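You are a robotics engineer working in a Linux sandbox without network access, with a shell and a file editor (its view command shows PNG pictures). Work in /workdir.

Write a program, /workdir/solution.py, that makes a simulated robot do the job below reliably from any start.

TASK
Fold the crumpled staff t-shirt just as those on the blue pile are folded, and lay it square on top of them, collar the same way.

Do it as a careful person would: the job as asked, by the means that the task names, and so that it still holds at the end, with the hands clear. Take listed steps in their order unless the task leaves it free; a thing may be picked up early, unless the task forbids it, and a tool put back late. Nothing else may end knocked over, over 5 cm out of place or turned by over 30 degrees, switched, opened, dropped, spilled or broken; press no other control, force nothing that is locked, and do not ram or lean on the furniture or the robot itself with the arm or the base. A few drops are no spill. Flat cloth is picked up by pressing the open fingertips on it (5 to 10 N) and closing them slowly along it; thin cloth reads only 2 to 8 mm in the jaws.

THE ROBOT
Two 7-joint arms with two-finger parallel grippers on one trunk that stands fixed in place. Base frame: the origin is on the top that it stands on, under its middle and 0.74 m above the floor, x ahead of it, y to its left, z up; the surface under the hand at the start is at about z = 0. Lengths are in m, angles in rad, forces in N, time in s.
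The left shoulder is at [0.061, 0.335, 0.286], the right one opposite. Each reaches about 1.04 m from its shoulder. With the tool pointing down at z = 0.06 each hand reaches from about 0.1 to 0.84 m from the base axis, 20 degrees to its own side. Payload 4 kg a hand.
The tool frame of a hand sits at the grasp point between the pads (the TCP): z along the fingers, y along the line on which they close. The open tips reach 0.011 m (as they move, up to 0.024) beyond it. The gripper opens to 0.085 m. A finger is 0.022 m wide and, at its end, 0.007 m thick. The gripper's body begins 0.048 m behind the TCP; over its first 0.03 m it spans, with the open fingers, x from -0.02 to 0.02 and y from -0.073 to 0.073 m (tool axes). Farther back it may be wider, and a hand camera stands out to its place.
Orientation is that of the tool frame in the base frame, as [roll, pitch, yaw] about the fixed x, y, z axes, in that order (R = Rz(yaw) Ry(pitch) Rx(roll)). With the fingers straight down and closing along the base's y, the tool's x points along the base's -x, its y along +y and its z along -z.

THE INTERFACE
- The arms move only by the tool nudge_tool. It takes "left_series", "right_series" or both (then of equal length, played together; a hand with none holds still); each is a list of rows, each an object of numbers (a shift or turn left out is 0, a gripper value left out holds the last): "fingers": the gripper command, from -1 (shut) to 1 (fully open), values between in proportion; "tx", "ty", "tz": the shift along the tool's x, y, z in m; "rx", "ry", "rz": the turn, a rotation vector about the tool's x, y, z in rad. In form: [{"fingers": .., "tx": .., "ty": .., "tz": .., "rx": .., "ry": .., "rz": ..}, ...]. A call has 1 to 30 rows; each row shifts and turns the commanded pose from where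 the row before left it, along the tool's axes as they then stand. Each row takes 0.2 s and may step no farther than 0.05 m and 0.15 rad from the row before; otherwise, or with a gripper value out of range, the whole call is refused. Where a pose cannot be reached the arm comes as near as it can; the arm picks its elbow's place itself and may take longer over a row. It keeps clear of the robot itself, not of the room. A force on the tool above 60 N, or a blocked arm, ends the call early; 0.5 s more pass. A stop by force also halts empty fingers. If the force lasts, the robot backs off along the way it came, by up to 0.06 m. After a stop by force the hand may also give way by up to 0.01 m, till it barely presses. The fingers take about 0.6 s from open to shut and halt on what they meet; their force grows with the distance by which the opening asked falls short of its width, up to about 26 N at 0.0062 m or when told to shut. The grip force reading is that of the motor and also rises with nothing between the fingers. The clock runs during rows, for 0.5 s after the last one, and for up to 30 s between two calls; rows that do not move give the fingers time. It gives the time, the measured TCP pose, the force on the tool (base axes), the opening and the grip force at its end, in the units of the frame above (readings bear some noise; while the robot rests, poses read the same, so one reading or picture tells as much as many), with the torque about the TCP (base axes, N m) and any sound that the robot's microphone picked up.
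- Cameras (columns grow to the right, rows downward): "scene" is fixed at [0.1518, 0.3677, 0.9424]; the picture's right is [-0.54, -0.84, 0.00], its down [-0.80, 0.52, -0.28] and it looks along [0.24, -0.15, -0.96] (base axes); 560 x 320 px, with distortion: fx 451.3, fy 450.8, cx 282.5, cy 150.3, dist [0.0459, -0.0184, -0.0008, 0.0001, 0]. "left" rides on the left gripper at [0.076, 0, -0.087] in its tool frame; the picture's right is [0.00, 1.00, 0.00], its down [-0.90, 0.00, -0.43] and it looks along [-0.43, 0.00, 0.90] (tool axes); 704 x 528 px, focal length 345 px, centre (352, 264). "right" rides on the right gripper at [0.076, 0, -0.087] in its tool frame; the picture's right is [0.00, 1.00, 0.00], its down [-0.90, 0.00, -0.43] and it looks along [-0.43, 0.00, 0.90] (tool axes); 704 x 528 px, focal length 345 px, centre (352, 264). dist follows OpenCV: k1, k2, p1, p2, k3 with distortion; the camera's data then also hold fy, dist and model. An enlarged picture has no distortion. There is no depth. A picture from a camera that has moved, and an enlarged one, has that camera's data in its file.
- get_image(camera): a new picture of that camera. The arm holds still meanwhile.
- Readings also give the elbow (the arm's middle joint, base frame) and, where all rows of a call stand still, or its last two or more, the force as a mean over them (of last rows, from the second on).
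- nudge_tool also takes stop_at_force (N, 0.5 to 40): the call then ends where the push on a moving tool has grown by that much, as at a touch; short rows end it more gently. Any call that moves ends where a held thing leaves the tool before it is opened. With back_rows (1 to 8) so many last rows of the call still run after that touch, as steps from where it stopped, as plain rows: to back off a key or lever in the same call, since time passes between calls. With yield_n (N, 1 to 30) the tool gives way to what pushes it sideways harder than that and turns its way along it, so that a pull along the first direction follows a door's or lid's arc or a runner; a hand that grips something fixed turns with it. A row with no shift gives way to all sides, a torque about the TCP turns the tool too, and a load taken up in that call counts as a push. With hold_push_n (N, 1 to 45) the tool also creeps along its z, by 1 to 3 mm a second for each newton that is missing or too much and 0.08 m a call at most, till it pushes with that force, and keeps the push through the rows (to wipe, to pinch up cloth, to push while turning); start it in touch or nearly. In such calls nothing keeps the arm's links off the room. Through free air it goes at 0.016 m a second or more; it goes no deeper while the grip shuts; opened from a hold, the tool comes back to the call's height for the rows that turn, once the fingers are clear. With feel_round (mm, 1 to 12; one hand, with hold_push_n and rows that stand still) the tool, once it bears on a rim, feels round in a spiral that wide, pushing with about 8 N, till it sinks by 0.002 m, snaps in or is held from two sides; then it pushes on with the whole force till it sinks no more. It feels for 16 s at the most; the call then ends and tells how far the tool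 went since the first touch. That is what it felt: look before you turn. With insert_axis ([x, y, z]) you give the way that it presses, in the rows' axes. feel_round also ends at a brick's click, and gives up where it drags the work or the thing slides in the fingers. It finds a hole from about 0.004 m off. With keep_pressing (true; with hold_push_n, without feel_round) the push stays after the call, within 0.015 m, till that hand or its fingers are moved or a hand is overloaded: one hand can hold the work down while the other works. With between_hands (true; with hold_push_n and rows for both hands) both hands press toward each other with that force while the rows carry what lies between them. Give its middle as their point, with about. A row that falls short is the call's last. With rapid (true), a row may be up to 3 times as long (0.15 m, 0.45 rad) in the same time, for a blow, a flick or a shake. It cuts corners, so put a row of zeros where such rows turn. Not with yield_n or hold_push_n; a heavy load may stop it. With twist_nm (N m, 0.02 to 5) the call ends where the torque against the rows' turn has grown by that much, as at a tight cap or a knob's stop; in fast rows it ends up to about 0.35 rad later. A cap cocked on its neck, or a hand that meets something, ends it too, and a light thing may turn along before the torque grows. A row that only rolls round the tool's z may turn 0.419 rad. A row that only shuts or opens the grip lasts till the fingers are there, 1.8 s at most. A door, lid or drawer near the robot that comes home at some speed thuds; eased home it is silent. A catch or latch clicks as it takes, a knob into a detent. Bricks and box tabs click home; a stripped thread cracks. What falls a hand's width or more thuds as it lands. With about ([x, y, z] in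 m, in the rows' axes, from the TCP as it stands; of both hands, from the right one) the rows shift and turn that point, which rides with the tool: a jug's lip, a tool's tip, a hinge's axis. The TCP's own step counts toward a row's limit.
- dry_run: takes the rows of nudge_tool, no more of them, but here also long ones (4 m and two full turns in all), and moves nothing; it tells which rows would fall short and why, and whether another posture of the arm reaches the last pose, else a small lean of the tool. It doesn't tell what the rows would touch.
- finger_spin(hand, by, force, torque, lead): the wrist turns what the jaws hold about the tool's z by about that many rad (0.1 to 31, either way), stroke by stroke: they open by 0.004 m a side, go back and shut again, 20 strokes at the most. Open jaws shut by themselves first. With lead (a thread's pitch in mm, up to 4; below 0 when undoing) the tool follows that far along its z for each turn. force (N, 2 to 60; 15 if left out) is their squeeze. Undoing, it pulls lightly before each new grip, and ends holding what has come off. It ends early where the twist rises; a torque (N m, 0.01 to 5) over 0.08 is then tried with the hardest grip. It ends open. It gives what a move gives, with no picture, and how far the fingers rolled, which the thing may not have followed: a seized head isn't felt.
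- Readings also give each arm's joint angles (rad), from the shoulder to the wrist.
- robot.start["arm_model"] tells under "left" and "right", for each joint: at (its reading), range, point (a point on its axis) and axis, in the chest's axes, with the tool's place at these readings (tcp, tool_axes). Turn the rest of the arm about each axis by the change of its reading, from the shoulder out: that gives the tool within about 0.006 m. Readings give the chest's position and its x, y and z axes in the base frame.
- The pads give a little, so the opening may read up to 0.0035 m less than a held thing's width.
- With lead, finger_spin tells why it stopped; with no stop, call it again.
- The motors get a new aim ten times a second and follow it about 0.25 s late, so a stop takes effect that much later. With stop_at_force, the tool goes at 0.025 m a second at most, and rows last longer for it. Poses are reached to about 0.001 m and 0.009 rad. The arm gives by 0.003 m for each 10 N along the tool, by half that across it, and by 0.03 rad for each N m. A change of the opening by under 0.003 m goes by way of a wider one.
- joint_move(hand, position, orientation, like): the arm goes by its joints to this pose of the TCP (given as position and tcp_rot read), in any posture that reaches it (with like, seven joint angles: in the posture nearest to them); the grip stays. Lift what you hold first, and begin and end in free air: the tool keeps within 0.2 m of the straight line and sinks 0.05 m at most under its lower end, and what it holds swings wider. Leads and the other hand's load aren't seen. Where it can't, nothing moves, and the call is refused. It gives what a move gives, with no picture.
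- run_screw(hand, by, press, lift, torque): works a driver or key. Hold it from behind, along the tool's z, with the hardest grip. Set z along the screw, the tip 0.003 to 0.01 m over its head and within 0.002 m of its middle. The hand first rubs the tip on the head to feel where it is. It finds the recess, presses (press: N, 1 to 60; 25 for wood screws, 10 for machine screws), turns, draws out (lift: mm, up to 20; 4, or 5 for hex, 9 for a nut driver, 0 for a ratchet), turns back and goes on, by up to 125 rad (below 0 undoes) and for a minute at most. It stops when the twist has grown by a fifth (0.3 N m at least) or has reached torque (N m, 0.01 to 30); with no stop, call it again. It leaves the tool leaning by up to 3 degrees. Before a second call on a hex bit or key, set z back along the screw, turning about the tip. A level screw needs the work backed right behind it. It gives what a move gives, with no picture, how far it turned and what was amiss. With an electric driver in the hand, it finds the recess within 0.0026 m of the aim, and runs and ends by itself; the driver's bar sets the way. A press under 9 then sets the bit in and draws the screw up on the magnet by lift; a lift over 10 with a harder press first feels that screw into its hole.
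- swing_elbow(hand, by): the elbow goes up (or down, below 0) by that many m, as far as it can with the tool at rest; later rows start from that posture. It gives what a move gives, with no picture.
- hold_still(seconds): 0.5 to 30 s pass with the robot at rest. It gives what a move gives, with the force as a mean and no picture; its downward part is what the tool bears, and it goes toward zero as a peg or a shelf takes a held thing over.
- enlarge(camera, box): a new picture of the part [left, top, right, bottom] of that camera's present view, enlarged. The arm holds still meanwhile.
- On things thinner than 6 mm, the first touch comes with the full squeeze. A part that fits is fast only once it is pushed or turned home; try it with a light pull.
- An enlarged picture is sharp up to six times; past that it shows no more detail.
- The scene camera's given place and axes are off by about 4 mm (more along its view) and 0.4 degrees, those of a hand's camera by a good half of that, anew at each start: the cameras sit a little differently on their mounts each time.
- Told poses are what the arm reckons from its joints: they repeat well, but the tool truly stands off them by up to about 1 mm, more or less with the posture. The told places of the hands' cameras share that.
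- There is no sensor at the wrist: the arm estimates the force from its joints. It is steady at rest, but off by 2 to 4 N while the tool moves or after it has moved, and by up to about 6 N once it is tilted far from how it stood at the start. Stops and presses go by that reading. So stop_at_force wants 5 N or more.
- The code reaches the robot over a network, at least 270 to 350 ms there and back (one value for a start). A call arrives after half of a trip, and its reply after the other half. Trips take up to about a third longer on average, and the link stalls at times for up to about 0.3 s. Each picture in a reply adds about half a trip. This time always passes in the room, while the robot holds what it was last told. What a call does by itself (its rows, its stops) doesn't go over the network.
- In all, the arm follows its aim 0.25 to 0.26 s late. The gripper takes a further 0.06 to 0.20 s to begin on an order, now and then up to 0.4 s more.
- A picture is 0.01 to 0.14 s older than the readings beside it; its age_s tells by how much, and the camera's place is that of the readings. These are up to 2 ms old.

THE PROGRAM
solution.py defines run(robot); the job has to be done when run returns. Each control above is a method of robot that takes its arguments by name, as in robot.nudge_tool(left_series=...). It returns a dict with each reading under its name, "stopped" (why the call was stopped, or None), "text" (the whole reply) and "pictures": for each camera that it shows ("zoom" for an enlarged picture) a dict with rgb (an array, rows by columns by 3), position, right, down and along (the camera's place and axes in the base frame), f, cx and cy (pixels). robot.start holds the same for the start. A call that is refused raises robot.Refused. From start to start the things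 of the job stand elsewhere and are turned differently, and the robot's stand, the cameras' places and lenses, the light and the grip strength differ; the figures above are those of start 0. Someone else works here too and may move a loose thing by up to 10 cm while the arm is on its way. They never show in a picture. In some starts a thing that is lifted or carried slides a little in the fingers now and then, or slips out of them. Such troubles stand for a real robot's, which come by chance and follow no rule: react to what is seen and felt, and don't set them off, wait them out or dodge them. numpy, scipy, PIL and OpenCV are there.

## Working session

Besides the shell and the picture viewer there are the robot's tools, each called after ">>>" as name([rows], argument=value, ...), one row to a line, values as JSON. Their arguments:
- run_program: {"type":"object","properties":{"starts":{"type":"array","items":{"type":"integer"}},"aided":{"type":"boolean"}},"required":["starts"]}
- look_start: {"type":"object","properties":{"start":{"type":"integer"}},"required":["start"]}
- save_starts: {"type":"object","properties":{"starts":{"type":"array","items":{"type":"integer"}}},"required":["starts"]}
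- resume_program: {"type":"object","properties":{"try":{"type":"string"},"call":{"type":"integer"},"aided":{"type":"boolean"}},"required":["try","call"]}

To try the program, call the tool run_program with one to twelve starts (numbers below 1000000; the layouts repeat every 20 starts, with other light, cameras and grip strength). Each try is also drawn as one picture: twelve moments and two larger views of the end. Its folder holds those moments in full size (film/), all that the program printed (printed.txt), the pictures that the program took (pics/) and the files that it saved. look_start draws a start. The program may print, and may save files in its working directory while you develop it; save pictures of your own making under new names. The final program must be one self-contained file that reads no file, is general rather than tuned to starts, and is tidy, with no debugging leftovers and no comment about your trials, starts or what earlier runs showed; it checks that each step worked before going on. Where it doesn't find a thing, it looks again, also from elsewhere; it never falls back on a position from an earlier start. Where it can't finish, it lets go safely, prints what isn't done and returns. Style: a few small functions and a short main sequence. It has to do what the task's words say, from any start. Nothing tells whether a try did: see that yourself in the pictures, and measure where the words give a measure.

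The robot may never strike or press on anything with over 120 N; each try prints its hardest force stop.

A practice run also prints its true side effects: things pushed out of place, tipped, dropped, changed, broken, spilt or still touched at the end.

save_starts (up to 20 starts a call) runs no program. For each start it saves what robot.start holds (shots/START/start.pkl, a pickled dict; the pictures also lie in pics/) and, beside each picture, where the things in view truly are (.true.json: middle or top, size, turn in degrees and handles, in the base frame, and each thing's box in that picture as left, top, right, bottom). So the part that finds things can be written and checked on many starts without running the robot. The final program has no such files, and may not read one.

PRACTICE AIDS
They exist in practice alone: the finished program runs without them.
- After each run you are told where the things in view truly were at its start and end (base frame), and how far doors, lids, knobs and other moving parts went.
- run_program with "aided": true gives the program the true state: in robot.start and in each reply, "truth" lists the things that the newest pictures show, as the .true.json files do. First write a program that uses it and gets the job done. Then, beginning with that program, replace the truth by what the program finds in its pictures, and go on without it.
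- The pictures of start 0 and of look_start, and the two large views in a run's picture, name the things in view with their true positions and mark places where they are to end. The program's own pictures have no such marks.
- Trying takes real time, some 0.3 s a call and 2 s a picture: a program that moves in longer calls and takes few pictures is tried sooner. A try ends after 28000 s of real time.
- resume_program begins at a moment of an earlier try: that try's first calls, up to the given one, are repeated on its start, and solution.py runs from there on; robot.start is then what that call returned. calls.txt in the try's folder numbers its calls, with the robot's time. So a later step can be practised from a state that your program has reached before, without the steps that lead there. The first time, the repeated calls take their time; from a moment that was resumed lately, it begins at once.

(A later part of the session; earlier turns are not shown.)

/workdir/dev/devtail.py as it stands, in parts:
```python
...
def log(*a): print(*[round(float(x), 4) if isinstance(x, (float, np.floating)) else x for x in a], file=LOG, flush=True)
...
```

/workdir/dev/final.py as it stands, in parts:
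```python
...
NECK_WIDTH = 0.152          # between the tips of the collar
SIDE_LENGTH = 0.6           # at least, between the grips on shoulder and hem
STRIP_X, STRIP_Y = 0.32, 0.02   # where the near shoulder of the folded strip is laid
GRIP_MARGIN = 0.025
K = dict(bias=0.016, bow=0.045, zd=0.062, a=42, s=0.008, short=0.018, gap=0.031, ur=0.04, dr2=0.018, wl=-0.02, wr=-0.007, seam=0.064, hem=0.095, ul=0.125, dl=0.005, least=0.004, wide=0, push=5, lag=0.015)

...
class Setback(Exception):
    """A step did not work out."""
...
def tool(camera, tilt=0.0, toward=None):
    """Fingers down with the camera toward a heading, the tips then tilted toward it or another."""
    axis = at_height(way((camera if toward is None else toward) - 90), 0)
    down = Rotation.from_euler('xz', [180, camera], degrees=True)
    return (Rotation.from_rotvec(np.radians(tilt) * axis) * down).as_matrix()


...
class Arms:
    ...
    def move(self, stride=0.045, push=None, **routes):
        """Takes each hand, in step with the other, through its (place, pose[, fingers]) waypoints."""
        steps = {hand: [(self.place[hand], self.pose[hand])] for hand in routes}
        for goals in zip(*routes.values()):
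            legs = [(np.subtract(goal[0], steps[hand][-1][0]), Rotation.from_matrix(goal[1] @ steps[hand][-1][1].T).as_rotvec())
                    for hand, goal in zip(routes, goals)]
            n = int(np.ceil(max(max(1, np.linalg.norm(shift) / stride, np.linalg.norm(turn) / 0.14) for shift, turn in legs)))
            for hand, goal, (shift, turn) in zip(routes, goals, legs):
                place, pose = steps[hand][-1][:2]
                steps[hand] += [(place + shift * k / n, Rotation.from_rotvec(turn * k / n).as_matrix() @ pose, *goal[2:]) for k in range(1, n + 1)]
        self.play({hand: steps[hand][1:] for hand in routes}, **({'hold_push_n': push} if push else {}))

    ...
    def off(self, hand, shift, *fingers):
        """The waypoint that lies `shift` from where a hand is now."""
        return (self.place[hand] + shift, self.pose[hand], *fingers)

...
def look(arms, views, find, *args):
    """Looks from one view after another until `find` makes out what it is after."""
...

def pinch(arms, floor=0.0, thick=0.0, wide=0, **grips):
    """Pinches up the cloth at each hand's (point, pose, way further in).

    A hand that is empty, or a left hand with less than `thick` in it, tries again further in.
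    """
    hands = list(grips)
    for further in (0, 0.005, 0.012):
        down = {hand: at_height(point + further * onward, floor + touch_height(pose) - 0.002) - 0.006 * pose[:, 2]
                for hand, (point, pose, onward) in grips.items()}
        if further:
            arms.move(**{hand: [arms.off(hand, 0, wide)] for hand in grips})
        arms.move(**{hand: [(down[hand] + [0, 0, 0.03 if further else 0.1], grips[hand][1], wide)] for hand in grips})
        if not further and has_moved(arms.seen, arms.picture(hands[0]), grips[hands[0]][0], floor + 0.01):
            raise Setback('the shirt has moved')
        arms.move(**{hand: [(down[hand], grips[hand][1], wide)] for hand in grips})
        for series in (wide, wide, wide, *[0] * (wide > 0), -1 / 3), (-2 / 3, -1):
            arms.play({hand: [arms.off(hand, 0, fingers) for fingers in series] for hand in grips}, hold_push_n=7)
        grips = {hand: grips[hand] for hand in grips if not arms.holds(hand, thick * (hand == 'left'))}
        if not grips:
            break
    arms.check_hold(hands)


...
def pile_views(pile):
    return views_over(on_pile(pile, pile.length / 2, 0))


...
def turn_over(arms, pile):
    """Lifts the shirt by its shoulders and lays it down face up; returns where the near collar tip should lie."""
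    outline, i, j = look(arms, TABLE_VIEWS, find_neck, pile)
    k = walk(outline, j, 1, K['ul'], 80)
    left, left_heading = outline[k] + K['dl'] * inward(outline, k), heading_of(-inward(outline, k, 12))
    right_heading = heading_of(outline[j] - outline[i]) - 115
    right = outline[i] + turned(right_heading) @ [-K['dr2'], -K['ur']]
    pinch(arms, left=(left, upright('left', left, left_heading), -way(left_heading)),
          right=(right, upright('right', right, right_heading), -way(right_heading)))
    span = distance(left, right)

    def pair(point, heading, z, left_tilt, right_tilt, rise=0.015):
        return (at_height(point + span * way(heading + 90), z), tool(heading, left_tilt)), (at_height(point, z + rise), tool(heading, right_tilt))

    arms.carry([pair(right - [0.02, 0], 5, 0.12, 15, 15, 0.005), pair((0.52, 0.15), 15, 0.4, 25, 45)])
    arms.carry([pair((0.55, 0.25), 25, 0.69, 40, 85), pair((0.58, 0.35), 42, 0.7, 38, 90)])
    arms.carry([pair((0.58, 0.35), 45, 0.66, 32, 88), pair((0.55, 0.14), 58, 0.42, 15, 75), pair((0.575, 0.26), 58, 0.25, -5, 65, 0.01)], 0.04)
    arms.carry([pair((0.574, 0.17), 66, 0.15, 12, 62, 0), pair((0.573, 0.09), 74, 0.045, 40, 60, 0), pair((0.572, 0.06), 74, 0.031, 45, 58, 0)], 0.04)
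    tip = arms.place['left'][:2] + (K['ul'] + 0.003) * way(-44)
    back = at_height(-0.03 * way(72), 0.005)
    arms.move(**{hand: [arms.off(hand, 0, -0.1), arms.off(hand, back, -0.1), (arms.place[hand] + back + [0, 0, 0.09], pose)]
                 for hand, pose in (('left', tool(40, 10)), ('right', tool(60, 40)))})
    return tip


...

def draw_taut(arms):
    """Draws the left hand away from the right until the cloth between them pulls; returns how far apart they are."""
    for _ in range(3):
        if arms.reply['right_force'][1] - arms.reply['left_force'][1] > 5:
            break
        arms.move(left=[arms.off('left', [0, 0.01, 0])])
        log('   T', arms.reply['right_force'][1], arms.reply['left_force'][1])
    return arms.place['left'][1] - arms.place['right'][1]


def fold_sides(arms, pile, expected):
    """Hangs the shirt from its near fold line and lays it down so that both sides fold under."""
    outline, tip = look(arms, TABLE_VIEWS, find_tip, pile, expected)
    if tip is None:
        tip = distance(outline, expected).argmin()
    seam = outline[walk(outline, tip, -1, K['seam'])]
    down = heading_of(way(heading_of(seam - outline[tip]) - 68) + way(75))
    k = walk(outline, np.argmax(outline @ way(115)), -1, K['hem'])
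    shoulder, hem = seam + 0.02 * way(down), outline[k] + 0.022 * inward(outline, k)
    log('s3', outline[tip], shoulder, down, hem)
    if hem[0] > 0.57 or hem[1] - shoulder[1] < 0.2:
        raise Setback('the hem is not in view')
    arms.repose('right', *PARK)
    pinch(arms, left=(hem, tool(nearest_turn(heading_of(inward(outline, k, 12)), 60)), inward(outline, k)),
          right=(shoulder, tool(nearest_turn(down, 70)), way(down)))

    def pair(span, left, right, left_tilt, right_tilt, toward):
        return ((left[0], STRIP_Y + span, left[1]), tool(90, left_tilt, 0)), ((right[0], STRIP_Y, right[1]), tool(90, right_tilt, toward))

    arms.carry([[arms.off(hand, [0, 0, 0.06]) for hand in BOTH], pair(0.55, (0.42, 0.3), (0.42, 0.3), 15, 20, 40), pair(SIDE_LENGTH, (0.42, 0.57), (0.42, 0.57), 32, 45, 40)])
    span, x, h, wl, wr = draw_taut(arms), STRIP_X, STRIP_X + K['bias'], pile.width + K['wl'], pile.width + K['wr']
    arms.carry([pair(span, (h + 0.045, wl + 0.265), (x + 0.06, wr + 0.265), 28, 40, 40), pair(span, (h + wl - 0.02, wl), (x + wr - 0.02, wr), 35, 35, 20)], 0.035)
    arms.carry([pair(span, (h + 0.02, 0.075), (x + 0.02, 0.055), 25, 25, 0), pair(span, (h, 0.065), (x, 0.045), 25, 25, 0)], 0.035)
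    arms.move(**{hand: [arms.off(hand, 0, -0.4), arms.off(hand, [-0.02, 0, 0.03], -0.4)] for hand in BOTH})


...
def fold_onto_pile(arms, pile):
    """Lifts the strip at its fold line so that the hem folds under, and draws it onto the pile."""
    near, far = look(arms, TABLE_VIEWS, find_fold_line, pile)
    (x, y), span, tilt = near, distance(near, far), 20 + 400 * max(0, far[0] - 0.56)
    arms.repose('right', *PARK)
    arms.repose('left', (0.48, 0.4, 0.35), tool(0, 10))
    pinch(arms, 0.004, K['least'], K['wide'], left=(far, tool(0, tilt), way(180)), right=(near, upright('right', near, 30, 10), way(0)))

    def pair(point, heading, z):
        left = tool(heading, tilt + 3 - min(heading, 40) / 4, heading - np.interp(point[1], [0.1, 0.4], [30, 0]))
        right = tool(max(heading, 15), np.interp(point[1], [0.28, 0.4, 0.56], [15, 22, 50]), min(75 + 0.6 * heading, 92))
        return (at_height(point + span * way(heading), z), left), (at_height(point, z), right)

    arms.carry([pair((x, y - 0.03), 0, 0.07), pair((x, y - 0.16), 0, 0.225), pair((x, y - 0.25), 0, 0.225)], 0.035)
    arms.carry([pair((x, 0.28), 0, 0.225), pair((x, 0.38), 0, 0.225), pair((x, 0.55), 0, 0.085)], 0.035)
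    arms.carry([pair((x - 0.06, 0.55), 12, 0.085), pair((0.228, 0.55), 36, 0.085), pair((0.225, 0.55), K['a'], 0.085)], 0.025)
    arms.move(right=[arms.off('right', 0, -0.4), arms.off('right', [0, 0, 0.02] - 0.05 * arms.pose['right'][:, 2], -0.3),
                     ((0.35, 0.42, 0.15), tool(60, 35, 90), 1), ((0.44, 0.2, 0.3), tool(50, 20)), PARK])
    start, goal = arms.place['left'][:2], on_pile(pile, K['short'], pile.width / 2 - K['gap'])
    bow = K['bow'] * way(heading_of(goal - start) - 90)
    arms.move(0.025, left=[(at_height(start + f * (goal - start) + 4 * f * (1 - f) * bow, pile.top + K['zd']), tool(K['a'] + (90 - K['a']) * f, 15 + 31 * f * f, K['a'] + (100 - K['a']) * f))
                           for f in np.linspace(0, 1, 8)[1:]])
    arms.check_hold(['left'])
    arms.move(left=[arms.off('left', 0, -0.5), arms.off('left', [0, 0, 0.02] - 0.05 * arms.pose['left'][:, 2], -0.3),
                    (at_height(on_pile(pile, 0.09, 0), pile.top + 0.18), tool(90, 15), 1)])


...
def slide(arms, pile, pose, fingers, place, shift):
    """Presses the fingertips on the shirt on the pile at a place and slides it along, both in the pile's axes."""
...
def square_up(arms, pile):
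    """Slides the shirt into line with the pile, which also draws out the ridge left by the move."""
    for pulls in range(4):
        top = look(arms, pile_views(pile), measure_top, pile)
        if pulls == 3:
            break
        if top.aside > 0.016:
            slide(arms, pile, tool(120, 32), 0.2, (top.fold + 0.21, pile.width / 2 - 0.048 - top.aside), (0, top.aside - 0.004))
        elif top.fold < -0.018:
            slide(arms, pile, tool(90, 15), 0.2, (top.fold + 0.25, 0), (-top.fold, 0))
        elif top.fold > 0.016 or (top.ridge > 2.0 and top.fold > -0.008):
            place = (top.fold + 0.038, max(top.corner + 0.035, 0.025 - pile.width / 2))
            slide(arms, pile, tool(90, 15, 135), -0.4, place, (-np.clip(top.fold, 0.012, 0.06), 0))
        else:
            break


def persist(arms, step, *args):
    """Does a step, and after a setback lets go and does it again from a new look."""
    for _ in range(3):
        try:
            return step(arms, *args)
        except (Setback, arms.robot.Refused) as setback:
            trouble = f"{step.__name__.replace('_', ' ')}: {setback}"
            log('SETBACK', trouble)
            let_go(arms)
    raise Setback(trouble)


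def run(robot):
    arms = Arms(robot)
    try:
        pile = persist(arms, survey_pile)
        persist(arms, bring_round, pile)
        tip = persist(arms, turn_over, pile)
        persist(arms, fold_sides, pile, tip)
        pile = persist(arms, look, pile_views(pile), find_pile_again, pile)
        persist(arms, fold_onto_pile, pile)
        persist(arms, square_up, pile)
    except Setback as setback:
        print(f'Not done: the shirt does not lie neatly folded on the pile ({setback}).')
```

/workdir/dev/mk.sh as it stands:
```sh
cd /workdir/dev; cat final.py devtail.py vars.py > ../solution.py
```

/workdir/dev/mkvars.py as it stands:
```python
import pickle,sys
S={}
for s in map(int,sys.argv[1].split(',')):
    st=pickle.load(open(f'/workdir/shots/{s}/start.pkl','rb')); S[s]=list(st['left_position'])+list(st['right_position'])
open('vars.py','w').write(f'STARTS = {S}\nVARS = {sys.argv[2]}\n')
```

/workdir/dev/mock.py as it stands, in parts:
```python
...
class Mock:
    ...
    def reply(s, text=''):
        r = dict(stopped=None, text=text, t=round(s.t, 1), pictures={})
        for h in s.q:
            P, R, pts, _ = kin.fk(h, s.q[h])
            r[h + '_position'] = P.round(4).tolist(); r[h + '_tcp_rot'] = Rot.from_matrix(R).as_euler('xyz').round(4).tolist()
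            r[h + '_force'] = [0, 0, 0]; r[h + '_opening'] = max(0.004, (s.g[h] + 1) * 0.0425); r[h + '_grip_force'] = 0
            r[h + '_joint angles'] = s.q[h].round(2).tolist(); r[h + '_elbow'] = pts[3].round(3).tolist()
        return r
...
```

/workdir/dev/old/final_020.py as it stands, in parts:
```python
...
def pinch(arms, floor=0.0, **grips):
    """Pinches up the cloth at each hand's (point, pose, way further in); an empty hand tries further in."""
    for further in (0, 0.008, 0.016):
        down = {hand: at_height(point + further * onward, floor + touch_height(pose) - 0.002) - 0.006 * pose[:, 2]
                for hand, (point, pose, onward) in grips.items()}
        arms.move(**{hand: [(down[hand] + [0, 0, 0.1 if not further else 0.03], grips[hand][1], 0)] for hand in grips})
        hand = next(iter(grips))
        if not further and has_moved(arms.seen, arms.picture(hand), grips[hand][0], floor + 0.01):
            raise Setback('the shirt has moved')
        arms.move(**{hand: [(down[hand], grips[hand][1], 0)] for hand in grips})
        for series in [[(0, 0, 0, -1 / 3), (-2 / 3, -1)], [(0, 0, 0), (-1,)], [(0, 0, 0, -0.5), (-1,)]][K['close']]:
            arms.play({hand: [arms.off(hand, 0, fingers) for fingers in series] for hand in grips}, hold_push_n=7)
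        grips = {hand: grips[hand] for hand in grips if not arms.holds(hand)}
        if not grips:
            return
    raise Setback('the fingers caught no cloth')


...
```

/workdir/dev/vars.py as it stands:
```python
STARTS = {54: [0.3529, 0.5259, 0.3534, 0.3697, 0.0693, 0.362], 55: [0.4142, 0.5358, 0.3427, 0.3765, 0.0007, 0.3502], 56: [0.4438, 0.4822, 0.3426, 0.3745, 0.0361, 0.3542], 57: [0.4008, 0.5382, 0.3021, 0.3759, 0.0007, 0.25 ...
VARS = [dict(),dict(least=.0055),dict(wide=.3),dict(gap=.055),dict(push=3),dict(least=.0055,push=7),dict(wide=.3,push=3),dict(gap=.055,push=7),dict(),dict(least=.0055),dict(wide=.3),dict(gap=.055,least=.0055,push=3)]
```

```bash
cd /workdir/dev && cp final.py old/final_022.py && python3 - <<'E'
s=open('final.py').read()
def rep(a,b,n=1):
    global s
    assert s.count(a)==n,(a,s.count(a)); s=s.replace(a,b)
rep("SIDE_LENGTH = 0.6           # at least, between the grips on shoulder and hem\n","")
rep("np.linalg.norm(turn) / 0.14) for shift","np.linalg.norm(turn) / stride / 3.1) for shift")
rep("pair((0.572, 0.06), 74, 0.031, 45, 58, 0)], 0.04)","pair((0.572, 0.06), 74, 0.032, 45, 58, 0)], K['s2'])")
rep("wide=0, push=5, lag=0.015)","push=6, lag=0.015, s2=0.028, taut=1.2, rl=0.005, rr=0.01)")
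rep("def pinch(arms, floor=0.0, thick=0.0, wide=0, **grips):","def pinch(arms, floor=0.0, thick=0.0, **grips):")
rep("arms.off(hand, 0, wide)] for hand in grips})","arms.off(hand, 0, 0)] for hand in grips})")
rep("grips[hand][1], wide)]","grips[hand][1], 0)]",2)
rep("for series in (wide, wide, wide, *[0] * (wide > 0), -1 / 3), (-2 / 3, -1):","for series in (0, 0, 0, -1 / 3), (-2 / 3, -1):")
rep("K['least'], K['wide'], left","K['least'], left")
a=s.index("def draw_taut"); b=s.index("def fold_sides")
s=s[:a]+'''def draw_taut(arms):
    """Draws the left hand away from the right until the cloth between them pulls; returns how far apart they are."""
    pulls = []
    for step in [0] + [0.01] * 7:
        arms.move(left=[arms.off('left', [0, step, 0])] * 4)
        pulls.append(arms.reply['right_force'][1])
        log('   T', arms.reply['right_force'][1], arms.reply['left_force'][1])
        if pulls[-1] > min(pulls) + K['taut']:
            break
    return arms.place['left'][1] - arms.place['right'][1]


'''+s[b:]
rep('''    def pair(span, left, right, left_tilt, right_tilt, toward):
        return ((left[0], STRIP_Y + span, left[1]), tool(90, left_tilt, 0)), ((right[0], STRIP_Y, right[1]), tool(90, right_tilt, toward))
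''','''    def pair(span, left, right, left_tilt, right_tilt, toward, ease=0):
        return (((left[0], STRIP_Y + span - ease * K['rl'], left[1]), tool(90, left_tilt, 0)),
                ((right[0], STRIP_Y + ease * K['rr'], right[1]), tool(90, right_tilt, toward)))
''')
rep("pair(0.55, (0.42, 0.3), (0.42, 0.3), 15, 20, 40), pair(SIDE_LENGTH, (0.42, 0.57)","pair(0.52, (0.42, 0.3), (0.42, 0.3), 15, 20, 40), pair(0.56, (0.42, 0.57)")
rep("(x + wr - 0.02, wr), 35, 35, 20)]","(x + wr - 0.02, wr), 35, 35, 20, 0.3)]")
rep("(x + 0.02, 0.055), 25, 25, 0), pair(span, (h, 0.065), (x, 0.045), 25, 25, 0)]","(x + 0.02, 0.055), 25, 25, 0, 1), pair(span, (h, 0.065), (x, 0.045), 25, 25, 0, 1.5)]")
a=s.index("    for pulls in range(4):"); b=s.index("def persist")
s=s[:a]+'''    top = look(arms, pile_views(pile), measure_top, pile)
    for _ in range(3):
        if top.aside > 0.016:
            slide(arms, pile, tool(120, 32), 0.2, (top.fold + 0.21, pile.width / 2 - 0.048 - top.aside), (0, top.aside - 0.004))
        elif top.fold < -0.018:
            slide(arms, pile, tool(90, 15), 0.2, (top.fold + 0.25, 0), (-top.fold, 0))
        elif top.fold > 0.016 or (top.ridge > 2.5 and top.fold > -0.008):
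            place = (top.fold + 0.038, max(top.corner + 0.035, 0.025 - pile.width / 2))
            slide(arms, pile, tool(90, 15, 135), -0.4, place, (-np.clip(top.fold, 0.012, 0.06), 0))
        else:
            break
        top = look(arms, pile_views(pile), measure_top, pile)
    return top


'''+s[b:]
rep('''        persist(arms, square_up, pile)
''','''        top = persist(arms, square_up, pile)
        if max(abs(top.fold), top.overhang) > 0.025:
            raise Setback('its edges are out of line')
''')
open('final.py','w').write(s)
E
python3 mkvars.py 67,68,69,70,71,72,73,74 "[dict()]"; sh mk.sh; python3 mock.py 42 2>&1 | tail -20; cat /tmp/mock/log.txt | grep -E 'fold_sides|turn_over' | cut -c1-260 | tail -32
```

```text
=== start 42
Not done: the shirt does not lie neatly folded on the pile (its edges are out of line).
sim time 189
  [look/turn_over] real 1 t 34.1 | l [0.48, 0.32, 0.46] F [0, 0, 0] o 0.085 q [0.1, 0.2, 0.1, 1.1, -0.0, 1.8, 0.0] 
  [pinch/turn_over] real 1 t 37.0 | l [0.534, 0.3193, 0.1305] F [0, 0, 0] o 0.0425 q [0.1, 0.6, 0.2, 1.7, -0.1, 0.9, -0.3] | r [0.5483, 0.0305, 0.1315] F [0, 0, 0] o 0.0425 q [0.8, 0.8, 0.3, 1.2, -0.1, 1.1, -1.0] 
  [pinch/turn_over] real 2 t 39.0 | l [0.534, 0.3192, 0.0305] F [0, 0, 0] o 0.0425 q [0.1, 0.8, 0.1, 1.8, -0.2, 0.6, -0.3] | r [0.5484, 0.0305, 0.0315] F [0, 0, 0] o 0.0425 q [0.8, 1.0, 0.2, 1.3, -0.1, 0.9, -1.0] 
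  [pinch/turn_over] real 2 t 40.6 | l [0.534, 0.3192, 0.0305] F [0, 0, 0] o 0.02833333333333334 q [0.1, 0.8, 0.1, 1.8, -0.2, 0.6, -0.3] | r [0.5484, 0.0305, 0.0315] F [0, 0, 0] o 0.02833333333333334 q [0.8, 1.0, 0.2, 1.3, -0.1, 0.9, -1.0] 
  [pinch/turn_over] real 2 t 41.9 | l [0.534, 0.3192, 0.0305] F [0, 0, 0] o 0.004 q [0.1, 0.8, 0.1, 1.8, -0.2, 0.6, -0.3] | r [0.5484, 0.0305, 0.0315] F [0, 0, 0] o 0.004 q [0.8, 1.0, 0.2, 1.3, -0.1, 0.9, -1.0] 
  [turn_over/<module>] real 2 t 45.1 | l [0.4451, 0.4295, 0.3999] F [0, 0, 0] o 0.004 q [0.0, -0.1, 0.2, 1.8, 0.0, 1.1, -0.1] | r [0.52, 0.15, 0.415] F [0, 0, 0] o 0.004 q [1.2, 0.4, 0.4, 1.2, 0.4, 0.9, -0.9] 
  [turn_over/<module>] real 2 t 48.0 | l [0.3863, 0.565, 0.7] F [0, 0, 0] o 0.004 q [-0.1, 0.0, 0.4, 0.7, 0.1, 1.8, -0.1] | r [0.58, 0.35, 0.715] F [0, 0, 0] o 0.004 q [1.1, 0.6, 0.2, 0.6, 0.6, 0.4, -0.6] 
  [turn_over/<module>] real 2 t 52.4 | l [0.3297, 0.4134, 0.25] F [0, 0, 0] o 0.004 q [-0.1, 0.1, 0.3, 2.0, -0.1, 1.2, -0.6] | r [0.575, 0.26, 0.26] F [0, 0, 0] o 0.004 q [0.7, 0.7, -0.1, 1.6, 0.6, -0.3, -0.4] 
  [turn_over/<module>] real 2 t 56.1 | l [0.2938, 0.1397, 0.032] F [0, 0, 0] o 0.004 q [1.2, 0.9, -0.0, 1.9, 0.6, 1.1, -2.9] | r [0.572, 0.06, 0.032] F [0, 0, 0] o 0.004 q [0.3, 1.0, -0.0, 1.8, 1.2, -0.8, -0.3] 
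  [turn_over/<module>] real 2 t 58.7 | l [0.2845, 0.1111, 0.127] F [0, 0, 0] o 0.038250000000000006 q [0.7, 0.3, -0.3, 2.2, 0.4, 0.7, -2.0] | r [0.5627, 0.0315, 0.127] F [0, 0, 0] o 0.038250000000000006 q [0.4, 0.7, -0.0, 1.8, 1.7, -0.4, -1.2] 
  [look/fold_sides] real 2 t 61.8 | l [0.48, 0.32, 0.46] F [0, 0, 0] o 0.085 q [-0.0, 0.2, -0.0, 1.1, 0.0, 1.8, -0.0] | r [0.46, -0.08, 0.3] F [0, 0, 0] o 0.038250000000000006 q [1.0, 0.4, 0.7, 1.4, 2.8, -1.4, -2.8] 
  [repose/fold_sides] real 2 t 65.2 | r [0.46, -0.08, 0.3] F [0, 0, 0] o 0.038250000000000006 q [0.6, 0.4, 0.0, 1.4, -0.0, 1.4, 0.1] 
  [pinch/fold_sides] real 2 t 67.9 | l [0.3941, 0.5022, 0.1305] F [0, 0, 0] o 0.0425 q [-0.3, 0.4, 0.2, 2.0, -0.1, 0.7, -0.6] | r [0.3339, 0.0833, 0.1305] F [0, 0, 0] o 0.0425 q [0.8, 0.6, -0.2, 1.6, 0.2, 0.9, 0.3] 
  [pinch/fold_sides] real 3 t 69.9 | l [0.3941, 0.5023, 0.0305] F [0, 0, 0] o 0.0425 q [-0.4, 0.6, 0.2, 2.1, -0.2, 0.4, -0.5] | r [0.3339, 0.0833, 0.0305] F [0, 0, 0] o 0.0425 q [0.9, 0.8, -0.2, 1.7, 0.2, 0.7, 0.2] 
  [pinch/fold_sides] real 3 t 71.5 | l [0.3941, 0.5023, 0.0305] F [0, 0, 0] o 0.02833333333333334 q [-0.4, 0.6, 0.2, 2.1, -0.2, 0.4, -0.5] | r [0.3339, 0.0833, 0.0305] F [0, 0, 0] o 0.02833333333333334 q [0.9, 0.8, -0.2, 1.7, 0.2, 0.7, 0.3] 
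  [pinch/fold_sides] real 3 t 72.8 | l [0.3941, 0.5023, 0.0305] F [0, 0, 0] o 0.004 q [-0.4, 0.6, 0.2, 2.1, -0.2, 0.4, -0.5] | r [0.3339, 0.0833, 0.0305] F [0, 0, 0] o 0.004 q [0.9, 0.8, -0.2, 1.7, 0.2, 0.7, 0.3] 
  [fold_sides/<module>] real 3 t 76.6 | l [0.42, 0.58, 0.57] F [0, 0, 0] o 0.004 q [-0.5, 0.1, 0.4, 1.1, -0.5, 1.6, -0.7] | r [0.42, 0.0199, 0.57] F [0, 0, 0] o 0.004 q [0.6, -0.0, -0.2, 1.3, 0.1, 1.1, 0.8] 
  [draw_taut/fold_sides] real 3 t 78.3 | l [0.42, 0.58, 0.57] F [0, 0, 0] o 0.004 q [-0.5, 0.1, 0.4, 1.1, -0.5, 1.6, -0.7] 
  [draw_taut/fold_sides] real 3 t 79.9 | l [0.4199, 0.59, 0.5699] F [0, 0, 0] o 0.004 q [-0.5, 0.1, 0.5, 1.1, -0.5, 1.6, -0.7] 
  [draw_taut/fold_sides] real 3 t 81.6 | l [0.4198, 0.6, 0.5698] F [0, 0, 0] o 0.004 q [-0.6, 0.1, 0.5, 1.0, -0.5, 1.7, -0.7] 
  [draw_taut/fold_sides] real 3 t 83.2 | l [0.4198, 0.61, 0.5698] F [0, 0, 0] o 0.004 q [-0.6, 0.1, 0.5, 1.0, -0.5, 1.7, -0.7] 
  [draw_taut/fold_sides] real 3 t 84.9 | l [0.4198, 0.62, 0.5698] F [0, 0, 0] o 0.004 q [-0.6, 0.2, 0.5, 1.0, -0.6, 1.7, -0.6] 
  [draw_taut/fold_sides] real 3 t 86.5 | l [0.4198, 0.63, 0.5698] F [0, 0, 0] o 0.004 q [-0.6, 0.2, 0.5, 1.0, -0.6, 1.7, -0.6] 
  [draw_taut/fold_sides] real 3 t 88.2 | l [0.4198, 0.64, 0.5698] F [0, 0, 0] o 0.004 q [-0.7, 0.2, 0.5, 1.0, -0.6, 1.7, -0.6] 
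  [draw_taut/fold_sides] real 3 t 89.8 | l [0.4198, 0.65, 0.5698] F [0, 0, 0] o 0.004 q [-0.7, 0.2, 0.5, 0.9, -0.6, 1.7, -0.6] 
  [fold_sides/<module>] real 3 t 93.1 | l [0.5775, 0.6486, 0.2615] F [0, 0, 0] o 0.004 q [-0.5, 0.5, 0.3, 1.6, -0.8, 0.8, -0.3] | r [0.5745, 0.023, 0.2745] F [0, 0, 0] o 0.004 q [0.6, 0.4, -0.1, 1.6, 0.5, 0.6, 0.5] 
  [fold_sides/<module>] real 3 t 96.1 | l [0.336, 0.6426, 0.065] F [0, 0, 0] o 0.004 q [-1.0, 0.6, 0.2, 2.2, -1.2, 0.5, 0.7] | r [0.32, 0.035, 0.045] F [0, 0, 0] o 0.004 q [1.4, 0.7, 0.2, 2.1, 0.8, 0.4, -0.4] 
  [fold_sides/<module>] real 3 t 97.4 | l [0.316, 0.6426, 0.095] F [0, 0, 0] o 0.025500000000000002 q [-1.0, 0.5, 0.2, 2.2, -1.1, 0.6, 0.6] | r [0.3, 0.035, 0.075] F [0, 0, 0] o 0.025500000000000002 q [1.4, 0.6, 0.2, 2.1, 0.8, 0.5, -0.4] 
```

>>> save_starts(starts=[75,76,77,78,79,81,82,83,84,85,86,87,88,89,90,91,92,93,94,95])

```text
shots/75: start.pkl, pics/000_scene.true.json, pics/000_right.true.json, pics/000_left.true.json
shots/76: start.pkl, pics/000_scene.true.json, pics/000_right.true.json, pics/000_left.true.json
shots/77: start.pkl, pics/000_scene.true.json, pics/000_right.true.json, pics/000_left.true.json
shots/78: start.pkl, pics/000_scene.true.json, pics/000_right.true.json, pics/000_left.true.json
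shots/79: start.pkl, pics/000_scene.true.json, pics/000_right.true.json, pics/000_left.true.json
shots/81: start.pkl, pics/000_scene.true.json, pics/000_right.true.json, pics/000_left.true.json
shots/82: start.pkl, pics/000_scene.true.json, pics/000_right.true.json, pics/000_left.true.json
shots/83: start.pkl, pics/000_scene.true.json, pics/000_right.true.json, pics/000_left.true.json
shots/84: start.pkl, pics/000_scene.true.json, pics/000_right.true.json, pics/000_left.true.json
shots/85: start.pkl, pics/000_scene.true.json, pics/000_right.true.json, pics/000_left.true.json
shots/86: start.pkl, pics/000_scene.true.json, pics/000_right.true.json, pics/000_left.true.json
shots/87: start.pkl, pics/000_scene.true.json, pics/000_right.true.json, pics/000_left.true.json
shots/88: start.pkl, pics/000_scene.true.json, pics/000_right.true.json, pics/000_left.true.json
shots/89: start.pkl, pics/000_scene.true.json, pics/000_right.true.json, pics/000_left.true.json
shots/90: start.pkl, pics/000_scene.true.json, pics/000_right.true.json, pics/000_left.true.json
shots/91: start.pkl, pics/000_scene.true.json, pics/000_right.true.json, pics/000_left.true.json
shots/92: start.pkl, pics/000_scene.true.json, pics/000_right.true.json, pics/000_left.true.json
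shots/93: start.pkl, pics/000_scene.true.json, pics/000_right.true.json, pics/000_left.true.json
shots/94: start.pkl, pics/000_scene.true.json, pics/000_right.true.json, pics/000_left.true.json
shots/95: start.pkl, pics/000_scene.true.json, pics/000_right.true.json, pics/000_left.true.json
```

```bash
cd /workdir/dev && python3 mkvars.py 67,68,69,70,71,72,73,74,75,76,77,78 "[dict(),dict(rl=0.002,rr=0.006)]"; sh mk.sh; python3 mock.py 67 68 | tail
```

```text
=== start 67
Not done: the shirt does not lie neatly folded on the pile (its edges are out of line).
sim time 189
=== start 68
Not done: the shirt does not lie neatly folded on the pile (its edges are out of line).
sim time 189
```

>>> run_program(starts=[67,68,69,70,71,72,73,74,75,76,77,78])

```text
start 67: the program ran to its end; ended at 270 s after 96 calls; force stops 0; side effects: none; picture: runs/025_start67/film.png
truly, at the start (base frame, m): crumpled staff t-shirt middle [0.231, 0.472, 0.021], its own corners (two of the hem, then the upper outer ends) [[0.129, 0.575, 0.002], [0.11, 0.443, 0.001], [0.123, 0.589, 0.025], [0.319, 0.473, 0.027]], the middle of its top edge [0.444, 0.554, 0.002], 27% lying open; folded staff t-shirt middle [0.195, 0.802, 0.029], turned -89.0 degrees
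truly, at the end (base frame, m): crumpled staff t-shirt middle [0.19, 0.794, 0.053], its own corners (two of the hem, then the upper outer ends) [[0.315, 0.85, 0.043], [0.306, 0.676, 0.049], [0.263, 0.852, 0.056], [0.268, 0.74, 0.047]], the middle of its top edge [0.37, 0.779, 0.041], 28% lying open; folded staff t-shirt middle [0.195, 0.802, 0.029], turned -89.0 degrees; folded staff t-shirt middle [0.201, 0.794, 0.009], turned -91.0 degrees

start 68: the program ran to its end; ended at 227 s after 82 calls; force stops 0; side effects: none; picture: runs/025_start68/film.png
truly, at the start (base frame, m): crumpled staff t-shirt middle [0.29, 0.446, 0.021], its own corners (two of the hem, then the upper outer ends) [[0.204, 0.563, 0.002], [0.166, 0.435, 0.001], [0.2, 0.578, 0.025], [0.377, 0.435, 0.027]], the middle of its top edge [0.513, 0.497, 0.002], 27% lying open
truly, at the end (base frame, m): crumpled staff t-shirt middle [0.177, 0.802, 0.053], its own corners (two of the hem, then the upper outer ends) [[0.284, 0.863, 0.045], [0.304, 0.721, 0.043], [0.228, 0.868, 0.066], [0.263, 0.754, 0.047]], the middle of its top edge [0.355, 0.785, 0.041], 28% lying open; folded staff t-shirt middle [0.195, 0.802, 0.029], turned -89.0 degrees; folded staff t-shirt middle [0.201, 0.794, 0.009], turned -91.0 degrees

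start 69: the program ran to its end; ended at 224 s after 82 calls; force stops 0; side effects: none; picture: runs/025_start69/film.png
truly, at the start (base frame, m): crumpled staff t-shirt middle [0.3, 0.448, 0.021], its own corners (two of the hem, then the upper outer ends) [[0.204, 0.557, 0.002], [0.177, 0.426, 0.001], [0.199, 0.572, 0.025], [0.388, 0.444, 0.027]], the middle of its top edge [0.517, 0.518, 0.002], 26% lying open; folded staff t-shirt middle [0.195, 0.802, 0.029], turned -89.0 degrees; folded staff t-shirt middle [0.201, 0.794, 0.009], turned -91.0 degrees
truly, at the end (base frame, m): crumpled staff t-shirt middle [0.177, 0.806, 0.052], its own corners (two of the hem, then the upper outer ends) [[0.303, 0.864, 0.048], [0.302, 0.729, 0.047], [0.249, 0.87, 0.06], [0.238, 0.754, 0.05]], the middle of its top edge [0.356, 0.8, 0.041], 28% lying open; folded staff t-shirt middle [0.195, 0.802, 0.029], turned -89.0 degrees; folded staff t-shirt middle [0.201, 0.794, 0.009], turned -91.0 degrees

start 70: the program ran to its end; ended at 253 s after 94 calls; force stops 0; side effects: none; picture: runs/025_start70/film.png
truly, at the start (base frame, m): crumpled staff t-shirt middle [0.279, 0.462, 0.021], its own corners (two of the hem, then the upper outer ends) [[0.176, 0.563, 0.002], [0.158, 0.432, 0.001], [0.169, 0.578, 0.025], [0.367, 0.465, 0.027]], the middle of its top edge [0.491, 0.548, 0.002], 27% lying open; folded staff t-shirt middle [0.195, 0.802, 0.029], turned -89.0 degrees; folded staff t-shirt middle [0.201, 0.794, 0.009], turned -91.0 degrees
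truly, at the end (base frame, m): crumpled staff t-shirt middle [0.173, 0.81, 0.05], its own corners (two of the hem, then the upper outer ends) [[0.319, 0.885, 0.044], [0.313, 0.649, 0.036], [0.218, 0.848, 0.049], [0.273, 0.738, 0.045]], the middle of its top edge [0.344, 0.775, 0.041], 29% lying open; folded staff t-shirt middle [0.195, 0.802, 0.029], turned -89.0 degrees; folded staff t-shirt middle [0.201, 0.794, 0.009], turned -91.0 degrees

start 71: the program ran to its end; ended at 222 s after 83 calls; force stops 0; side effects: none; picture: runs/025_start71/film.png
truly, at the start (base frame, m): crumpled staff t-shirt middle [0.265, 0.445, 0.021], its own corners (two of the hem, then the upper outer ends) [[0.173, 0.557, 0.002], [0.141, 0.428, 0.001], [0.168, 0.572, 0.025], [0.353, 0.439, 0.027]], the middle of its top edge [0.485, 0.508, 0.002], 26% lying open; folded staff t-shirt middle [0.195, 0.802, 0.029], turned -89.0 degrees
truly, at the end (base frame, m): crumpled staff t-shirt middle [0.169, 0.794, 0.051], its own corners (two of the hem, then the upper outer ends) [[0.293, 0.831, 0.044], [0.283, 0.721, 0.043], [0.241, 0.858, 0.06], [0.227, 0.734, 0.049]], the middle of its top edge [0.344, 0.779, 0.041], 28% lying open; folded staff t-shirt middle [0.195, 0.802, 0.029], turned -89.0 degrees; folded staff t-shirt middle [0.201, 0.794, 0.009], turned -91.0 degrees

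start 72: the program ran to its end; ended at 221 s after 82 calls; force stops 0; side effects: none; picture: runs/025_start72/film.png
truly, at the start (base frame, m): crumpled staff t-shirt middle [0.269, 0.48, 0.021], its own corners (two of the hem, then the upper outer ends) [[0.168, 0.584, 0.002], [0.148, 0.453, 0.001], [0.162, 0.599, 0.025], [0.357, 0.481, 0.027]], the middle of its top edge [0.483, 0.561, 0.002], 27% lying open
truly, at the end (base frame, m): crumpled staff t-shirt middle [0.178, 0.793, 0.053], its own corners (two of the hem, then the upper outer ends) [[0.297, 0.822, 0.048], [0.32, 0.712, 0.043], [0.25, 0.859, 0.056], [0.236, 0.754, 0.048]], the middle of its top edge [0.355, 0.782, 0.041], 28% lying open; folded staff t-shirt middle [0.195, 0.802, 0.029], turned -89.0 degrees; folded staff t-shirt middle [0.201, 0.794, 0.009], turned -91.0 degrees

start 73: the program ran to its end; ended at 212 s after 79 calls; force stops 0; side effects: none; picture: runs/025_start73/film.png
truly, at the start (base frame, m): crumpled staff t-shirt middle [0.268, 0.446, 0.022], its own corners (two of the hem, then the upper outer ends) [[0.164, 0.546, 0.002], [0.148, 0.414, 0.001], [0.157, 0.561, 0.025], [0.356, 0.45, 0.027]], the middle of its top edge [0.479, 0.534, 0.002], 27% lying open; folded staff t-shirt middle [0.195, 0.802, 0.029], turned -89.0 degrees; folded staff t-shirt middle [0.201, 0.794, 0.009], turned -91.0 degrees
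truly, at the end (base frame, m): crumpled staff t-shirt middle [0.165, 0.796, 0.054], its own corners (two of the hem, then the upper outer ends) [[0.284, 0.824, 0.047], [0.281, 0.688, 0.041], [0.235, 0.857, 0.075], [0.241, 0.717, 0.055]], the middle of its top edge [0.347, 0.783, 0.041], 26% lying open; folded staff t-shirt middle [0.193, 0.804, 0.029], turned -88.0 degrees; folded staff t-shirt middle [0.201, 0.795, 0.009], turned -91.0 degrees

start 74: the program ran to its end; ended at 215 s after 82 calls; force stops 0; side effects: none; picture: runs/025_start74/film.png
truly, at the start (base frame, m): crumpled staff t-shirt middle [0.295, 0.473, 0.021], its own corners (two of the hem, then the upper outer ends) [[0.196, 0.579, 0.002], [0.173, 0.448, 0.001], [0.191, 0.594, 0.025], [0.383, 0.472, 0.027]], the middle of its top edge [0.51, 0.549, 0.002], 27% lying open
truly, at the end (base frame, m): crumpled staff t-shirt middle [0.184, 0.802, 0.053], its own corners (two of the hem, then the upper outer ends) [[0.307, 0.843, 0.047], [0.324, 0.749, 0.046], [0.248, 0.875, 0.06], [0.224, 0.756, 0.051]], the middle of its top edge [0.369, 0.791, 0.041], 27% lying open; folded staff t-shirt middle [0.195, 0.802, 0.029], turned -89.0 degrees; folded staff t-shirt middle [0.201, 0.794, 0.009], turned -91.0 degrees

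start 75: the program ran to its end; ended at 227 s after 81 calls; force stops 0; side effects: none; picture: runs/025_start75/film.png
truly, at the start (base frame, m): crumpled staff t-shirt middle [0.279, 0.435, 0.021], its own corners (two of the hem, then the upper outer ends) [[0.199, 0.556, 0.002], [0.154, 0.43, 0.001], [0.196, 0.571, 0.025], [0.366, 0.42, 0.027]], the middle of its top edge [0.504, 0.475, 0.002], 27% lying open
truly, at the end (base frame, m): crumpled staff t-shirt middle [0.181, 0.791, 0.053], its own corners (two of the hem, then the upper outer ends) [[0.312, 0.84, 0.048], [0.297, 0.747, 0.048], [0.269, 0.851, 0.066], [0.239, 0.729, 0.048]], the middle of its top edge [0.371, 0.774, 0.041], 27% lying open; folded staff t-shirt middle [0.195, 0.802, 0.029], turned -89.0 degrees; folded staff t-shirt middle [0.201, 0.794, 0.009], turned -91.0 degrees

start 76: the program ran to its end; ended at 244 s after 86 calls; force stops 0; side effects: none; picture: runs/025_start76/film.png
truly, at the start (base frame, m): crumpled staff t-shirt middle [0.26, 0.445, 0.022], its own corners (two of the hem, then the upper outer ends) [[0.151, 0.54, 0.002], [0.142, 0.407, 0.001], [0.144, 0.554, 0.025], [0.348, 0.453, 0.027]], the middle of its top edge [0.467, 0.543, 0.002], 27% lying open; folded staff t-shirt middle [0.195, 0.802, 0.029], turned -89.0 degrees; folded staff t-shirt middle [0.201, 0.794, 0.009], turned -91.0 degrees
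truly, at the end (base frame, m): crumpled staff t-shirt middle [0.183, 0.816, 0.052], its own corners (two of the hem, then the upper outer ends) [[0.312, 0.871, 0.048], [0.312, 0.731, 0.047], [0.244, 0.891, 0.055], [0.246, 0.754, 0.058]], the middle of its top edge [0.363, 0.803, 0.041], 26% lying open; folded staff t-shirt middle [0.193, 0.804, 0.029], turned -88.0 degrees; folded staff t-shirt middle [0.201, 0.795, 0.009], turned -91.0 degrees

start 77: the program ran to its end; ended at 225 s after 83 calls; force stops 0; side effects: none; picture: runs/025_start77/film.png
truly, at the start (base frame, m): crumpled staff t-shirt middle [0.262, 0.469, 0.021], its own corners (two of the hem, then the upper outer ends) [[0.158, 0.569, 0.002], [0.142, 0.437, 0.001], [0.151, 0.584, 0.025], [0.35, 0.473, 0.027]], the middle of its top edge [0.473, 0.557, 0.002], 27% lying open; folded staff t-shirt middle [0.195, 0.802, 0.029], turned -89.0 degrees; folded staff t-shirt middle [0.201, 0.794, 0.009], turned -91.0 degrees
truly, at the end (base frame, m): crumpled staff t-shirt middle [0.174, 0.791, 0.053], its own corners (two of the hem, then the upper outer ends) [[0.304, 0.827, 0.05], [0.287, 0.718, 0.043], [0.239, 0.852, 0.053], [0.246, 0.75, 0.045]], the middle of its top edge [0.349, 0.782, 0.041], 29% lying open; folded staff t-shirt middle [0.195, 0.802, 0.029], turned -89.0 degrees; folded staff t-shirt middle [0.201, 0.794, 0.009], turned -91.0 degrees

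start 78: the program ran to its end; ended at 204 s after 70 calls; force stops 0; side effects: none; picture: runs/025_start78/film.png
truly, at the start (base frame, m): crumpled staff t-shirt middle [0.286, 0.455, 0.021], its own corners (two of the hem, then the upper outer ends) [[0.181, 0.554, 0.002], [0.166, 0.422, 0.001], [0.175, 0.569, 0.025], [0.374, 0.459, 0.027]], the middle of its top edge [0.497, 0.544, 0.002], 27% lying open
truly, at the end (base frame, m): crumpled staff t-shirt middle [0.188, 0.81, 0.052], its own corners (two of the hem, then the upper outer ends) [[0.291, 0.898, 0.053], [0.301, 0.737, 0.051], [0.255, 0.859, 0.061], [0.255, 0.765, 0.047]], the middle of its top edge [0.378, 0.802, 0.041], 29% lying open; folded staff t-shirt middle [0.194, 0.802, 0.029], turned -89.0 degrees; folded staff t-shirt middle [0.201, 0.794, 0.009], turned -91.0 degrees
```

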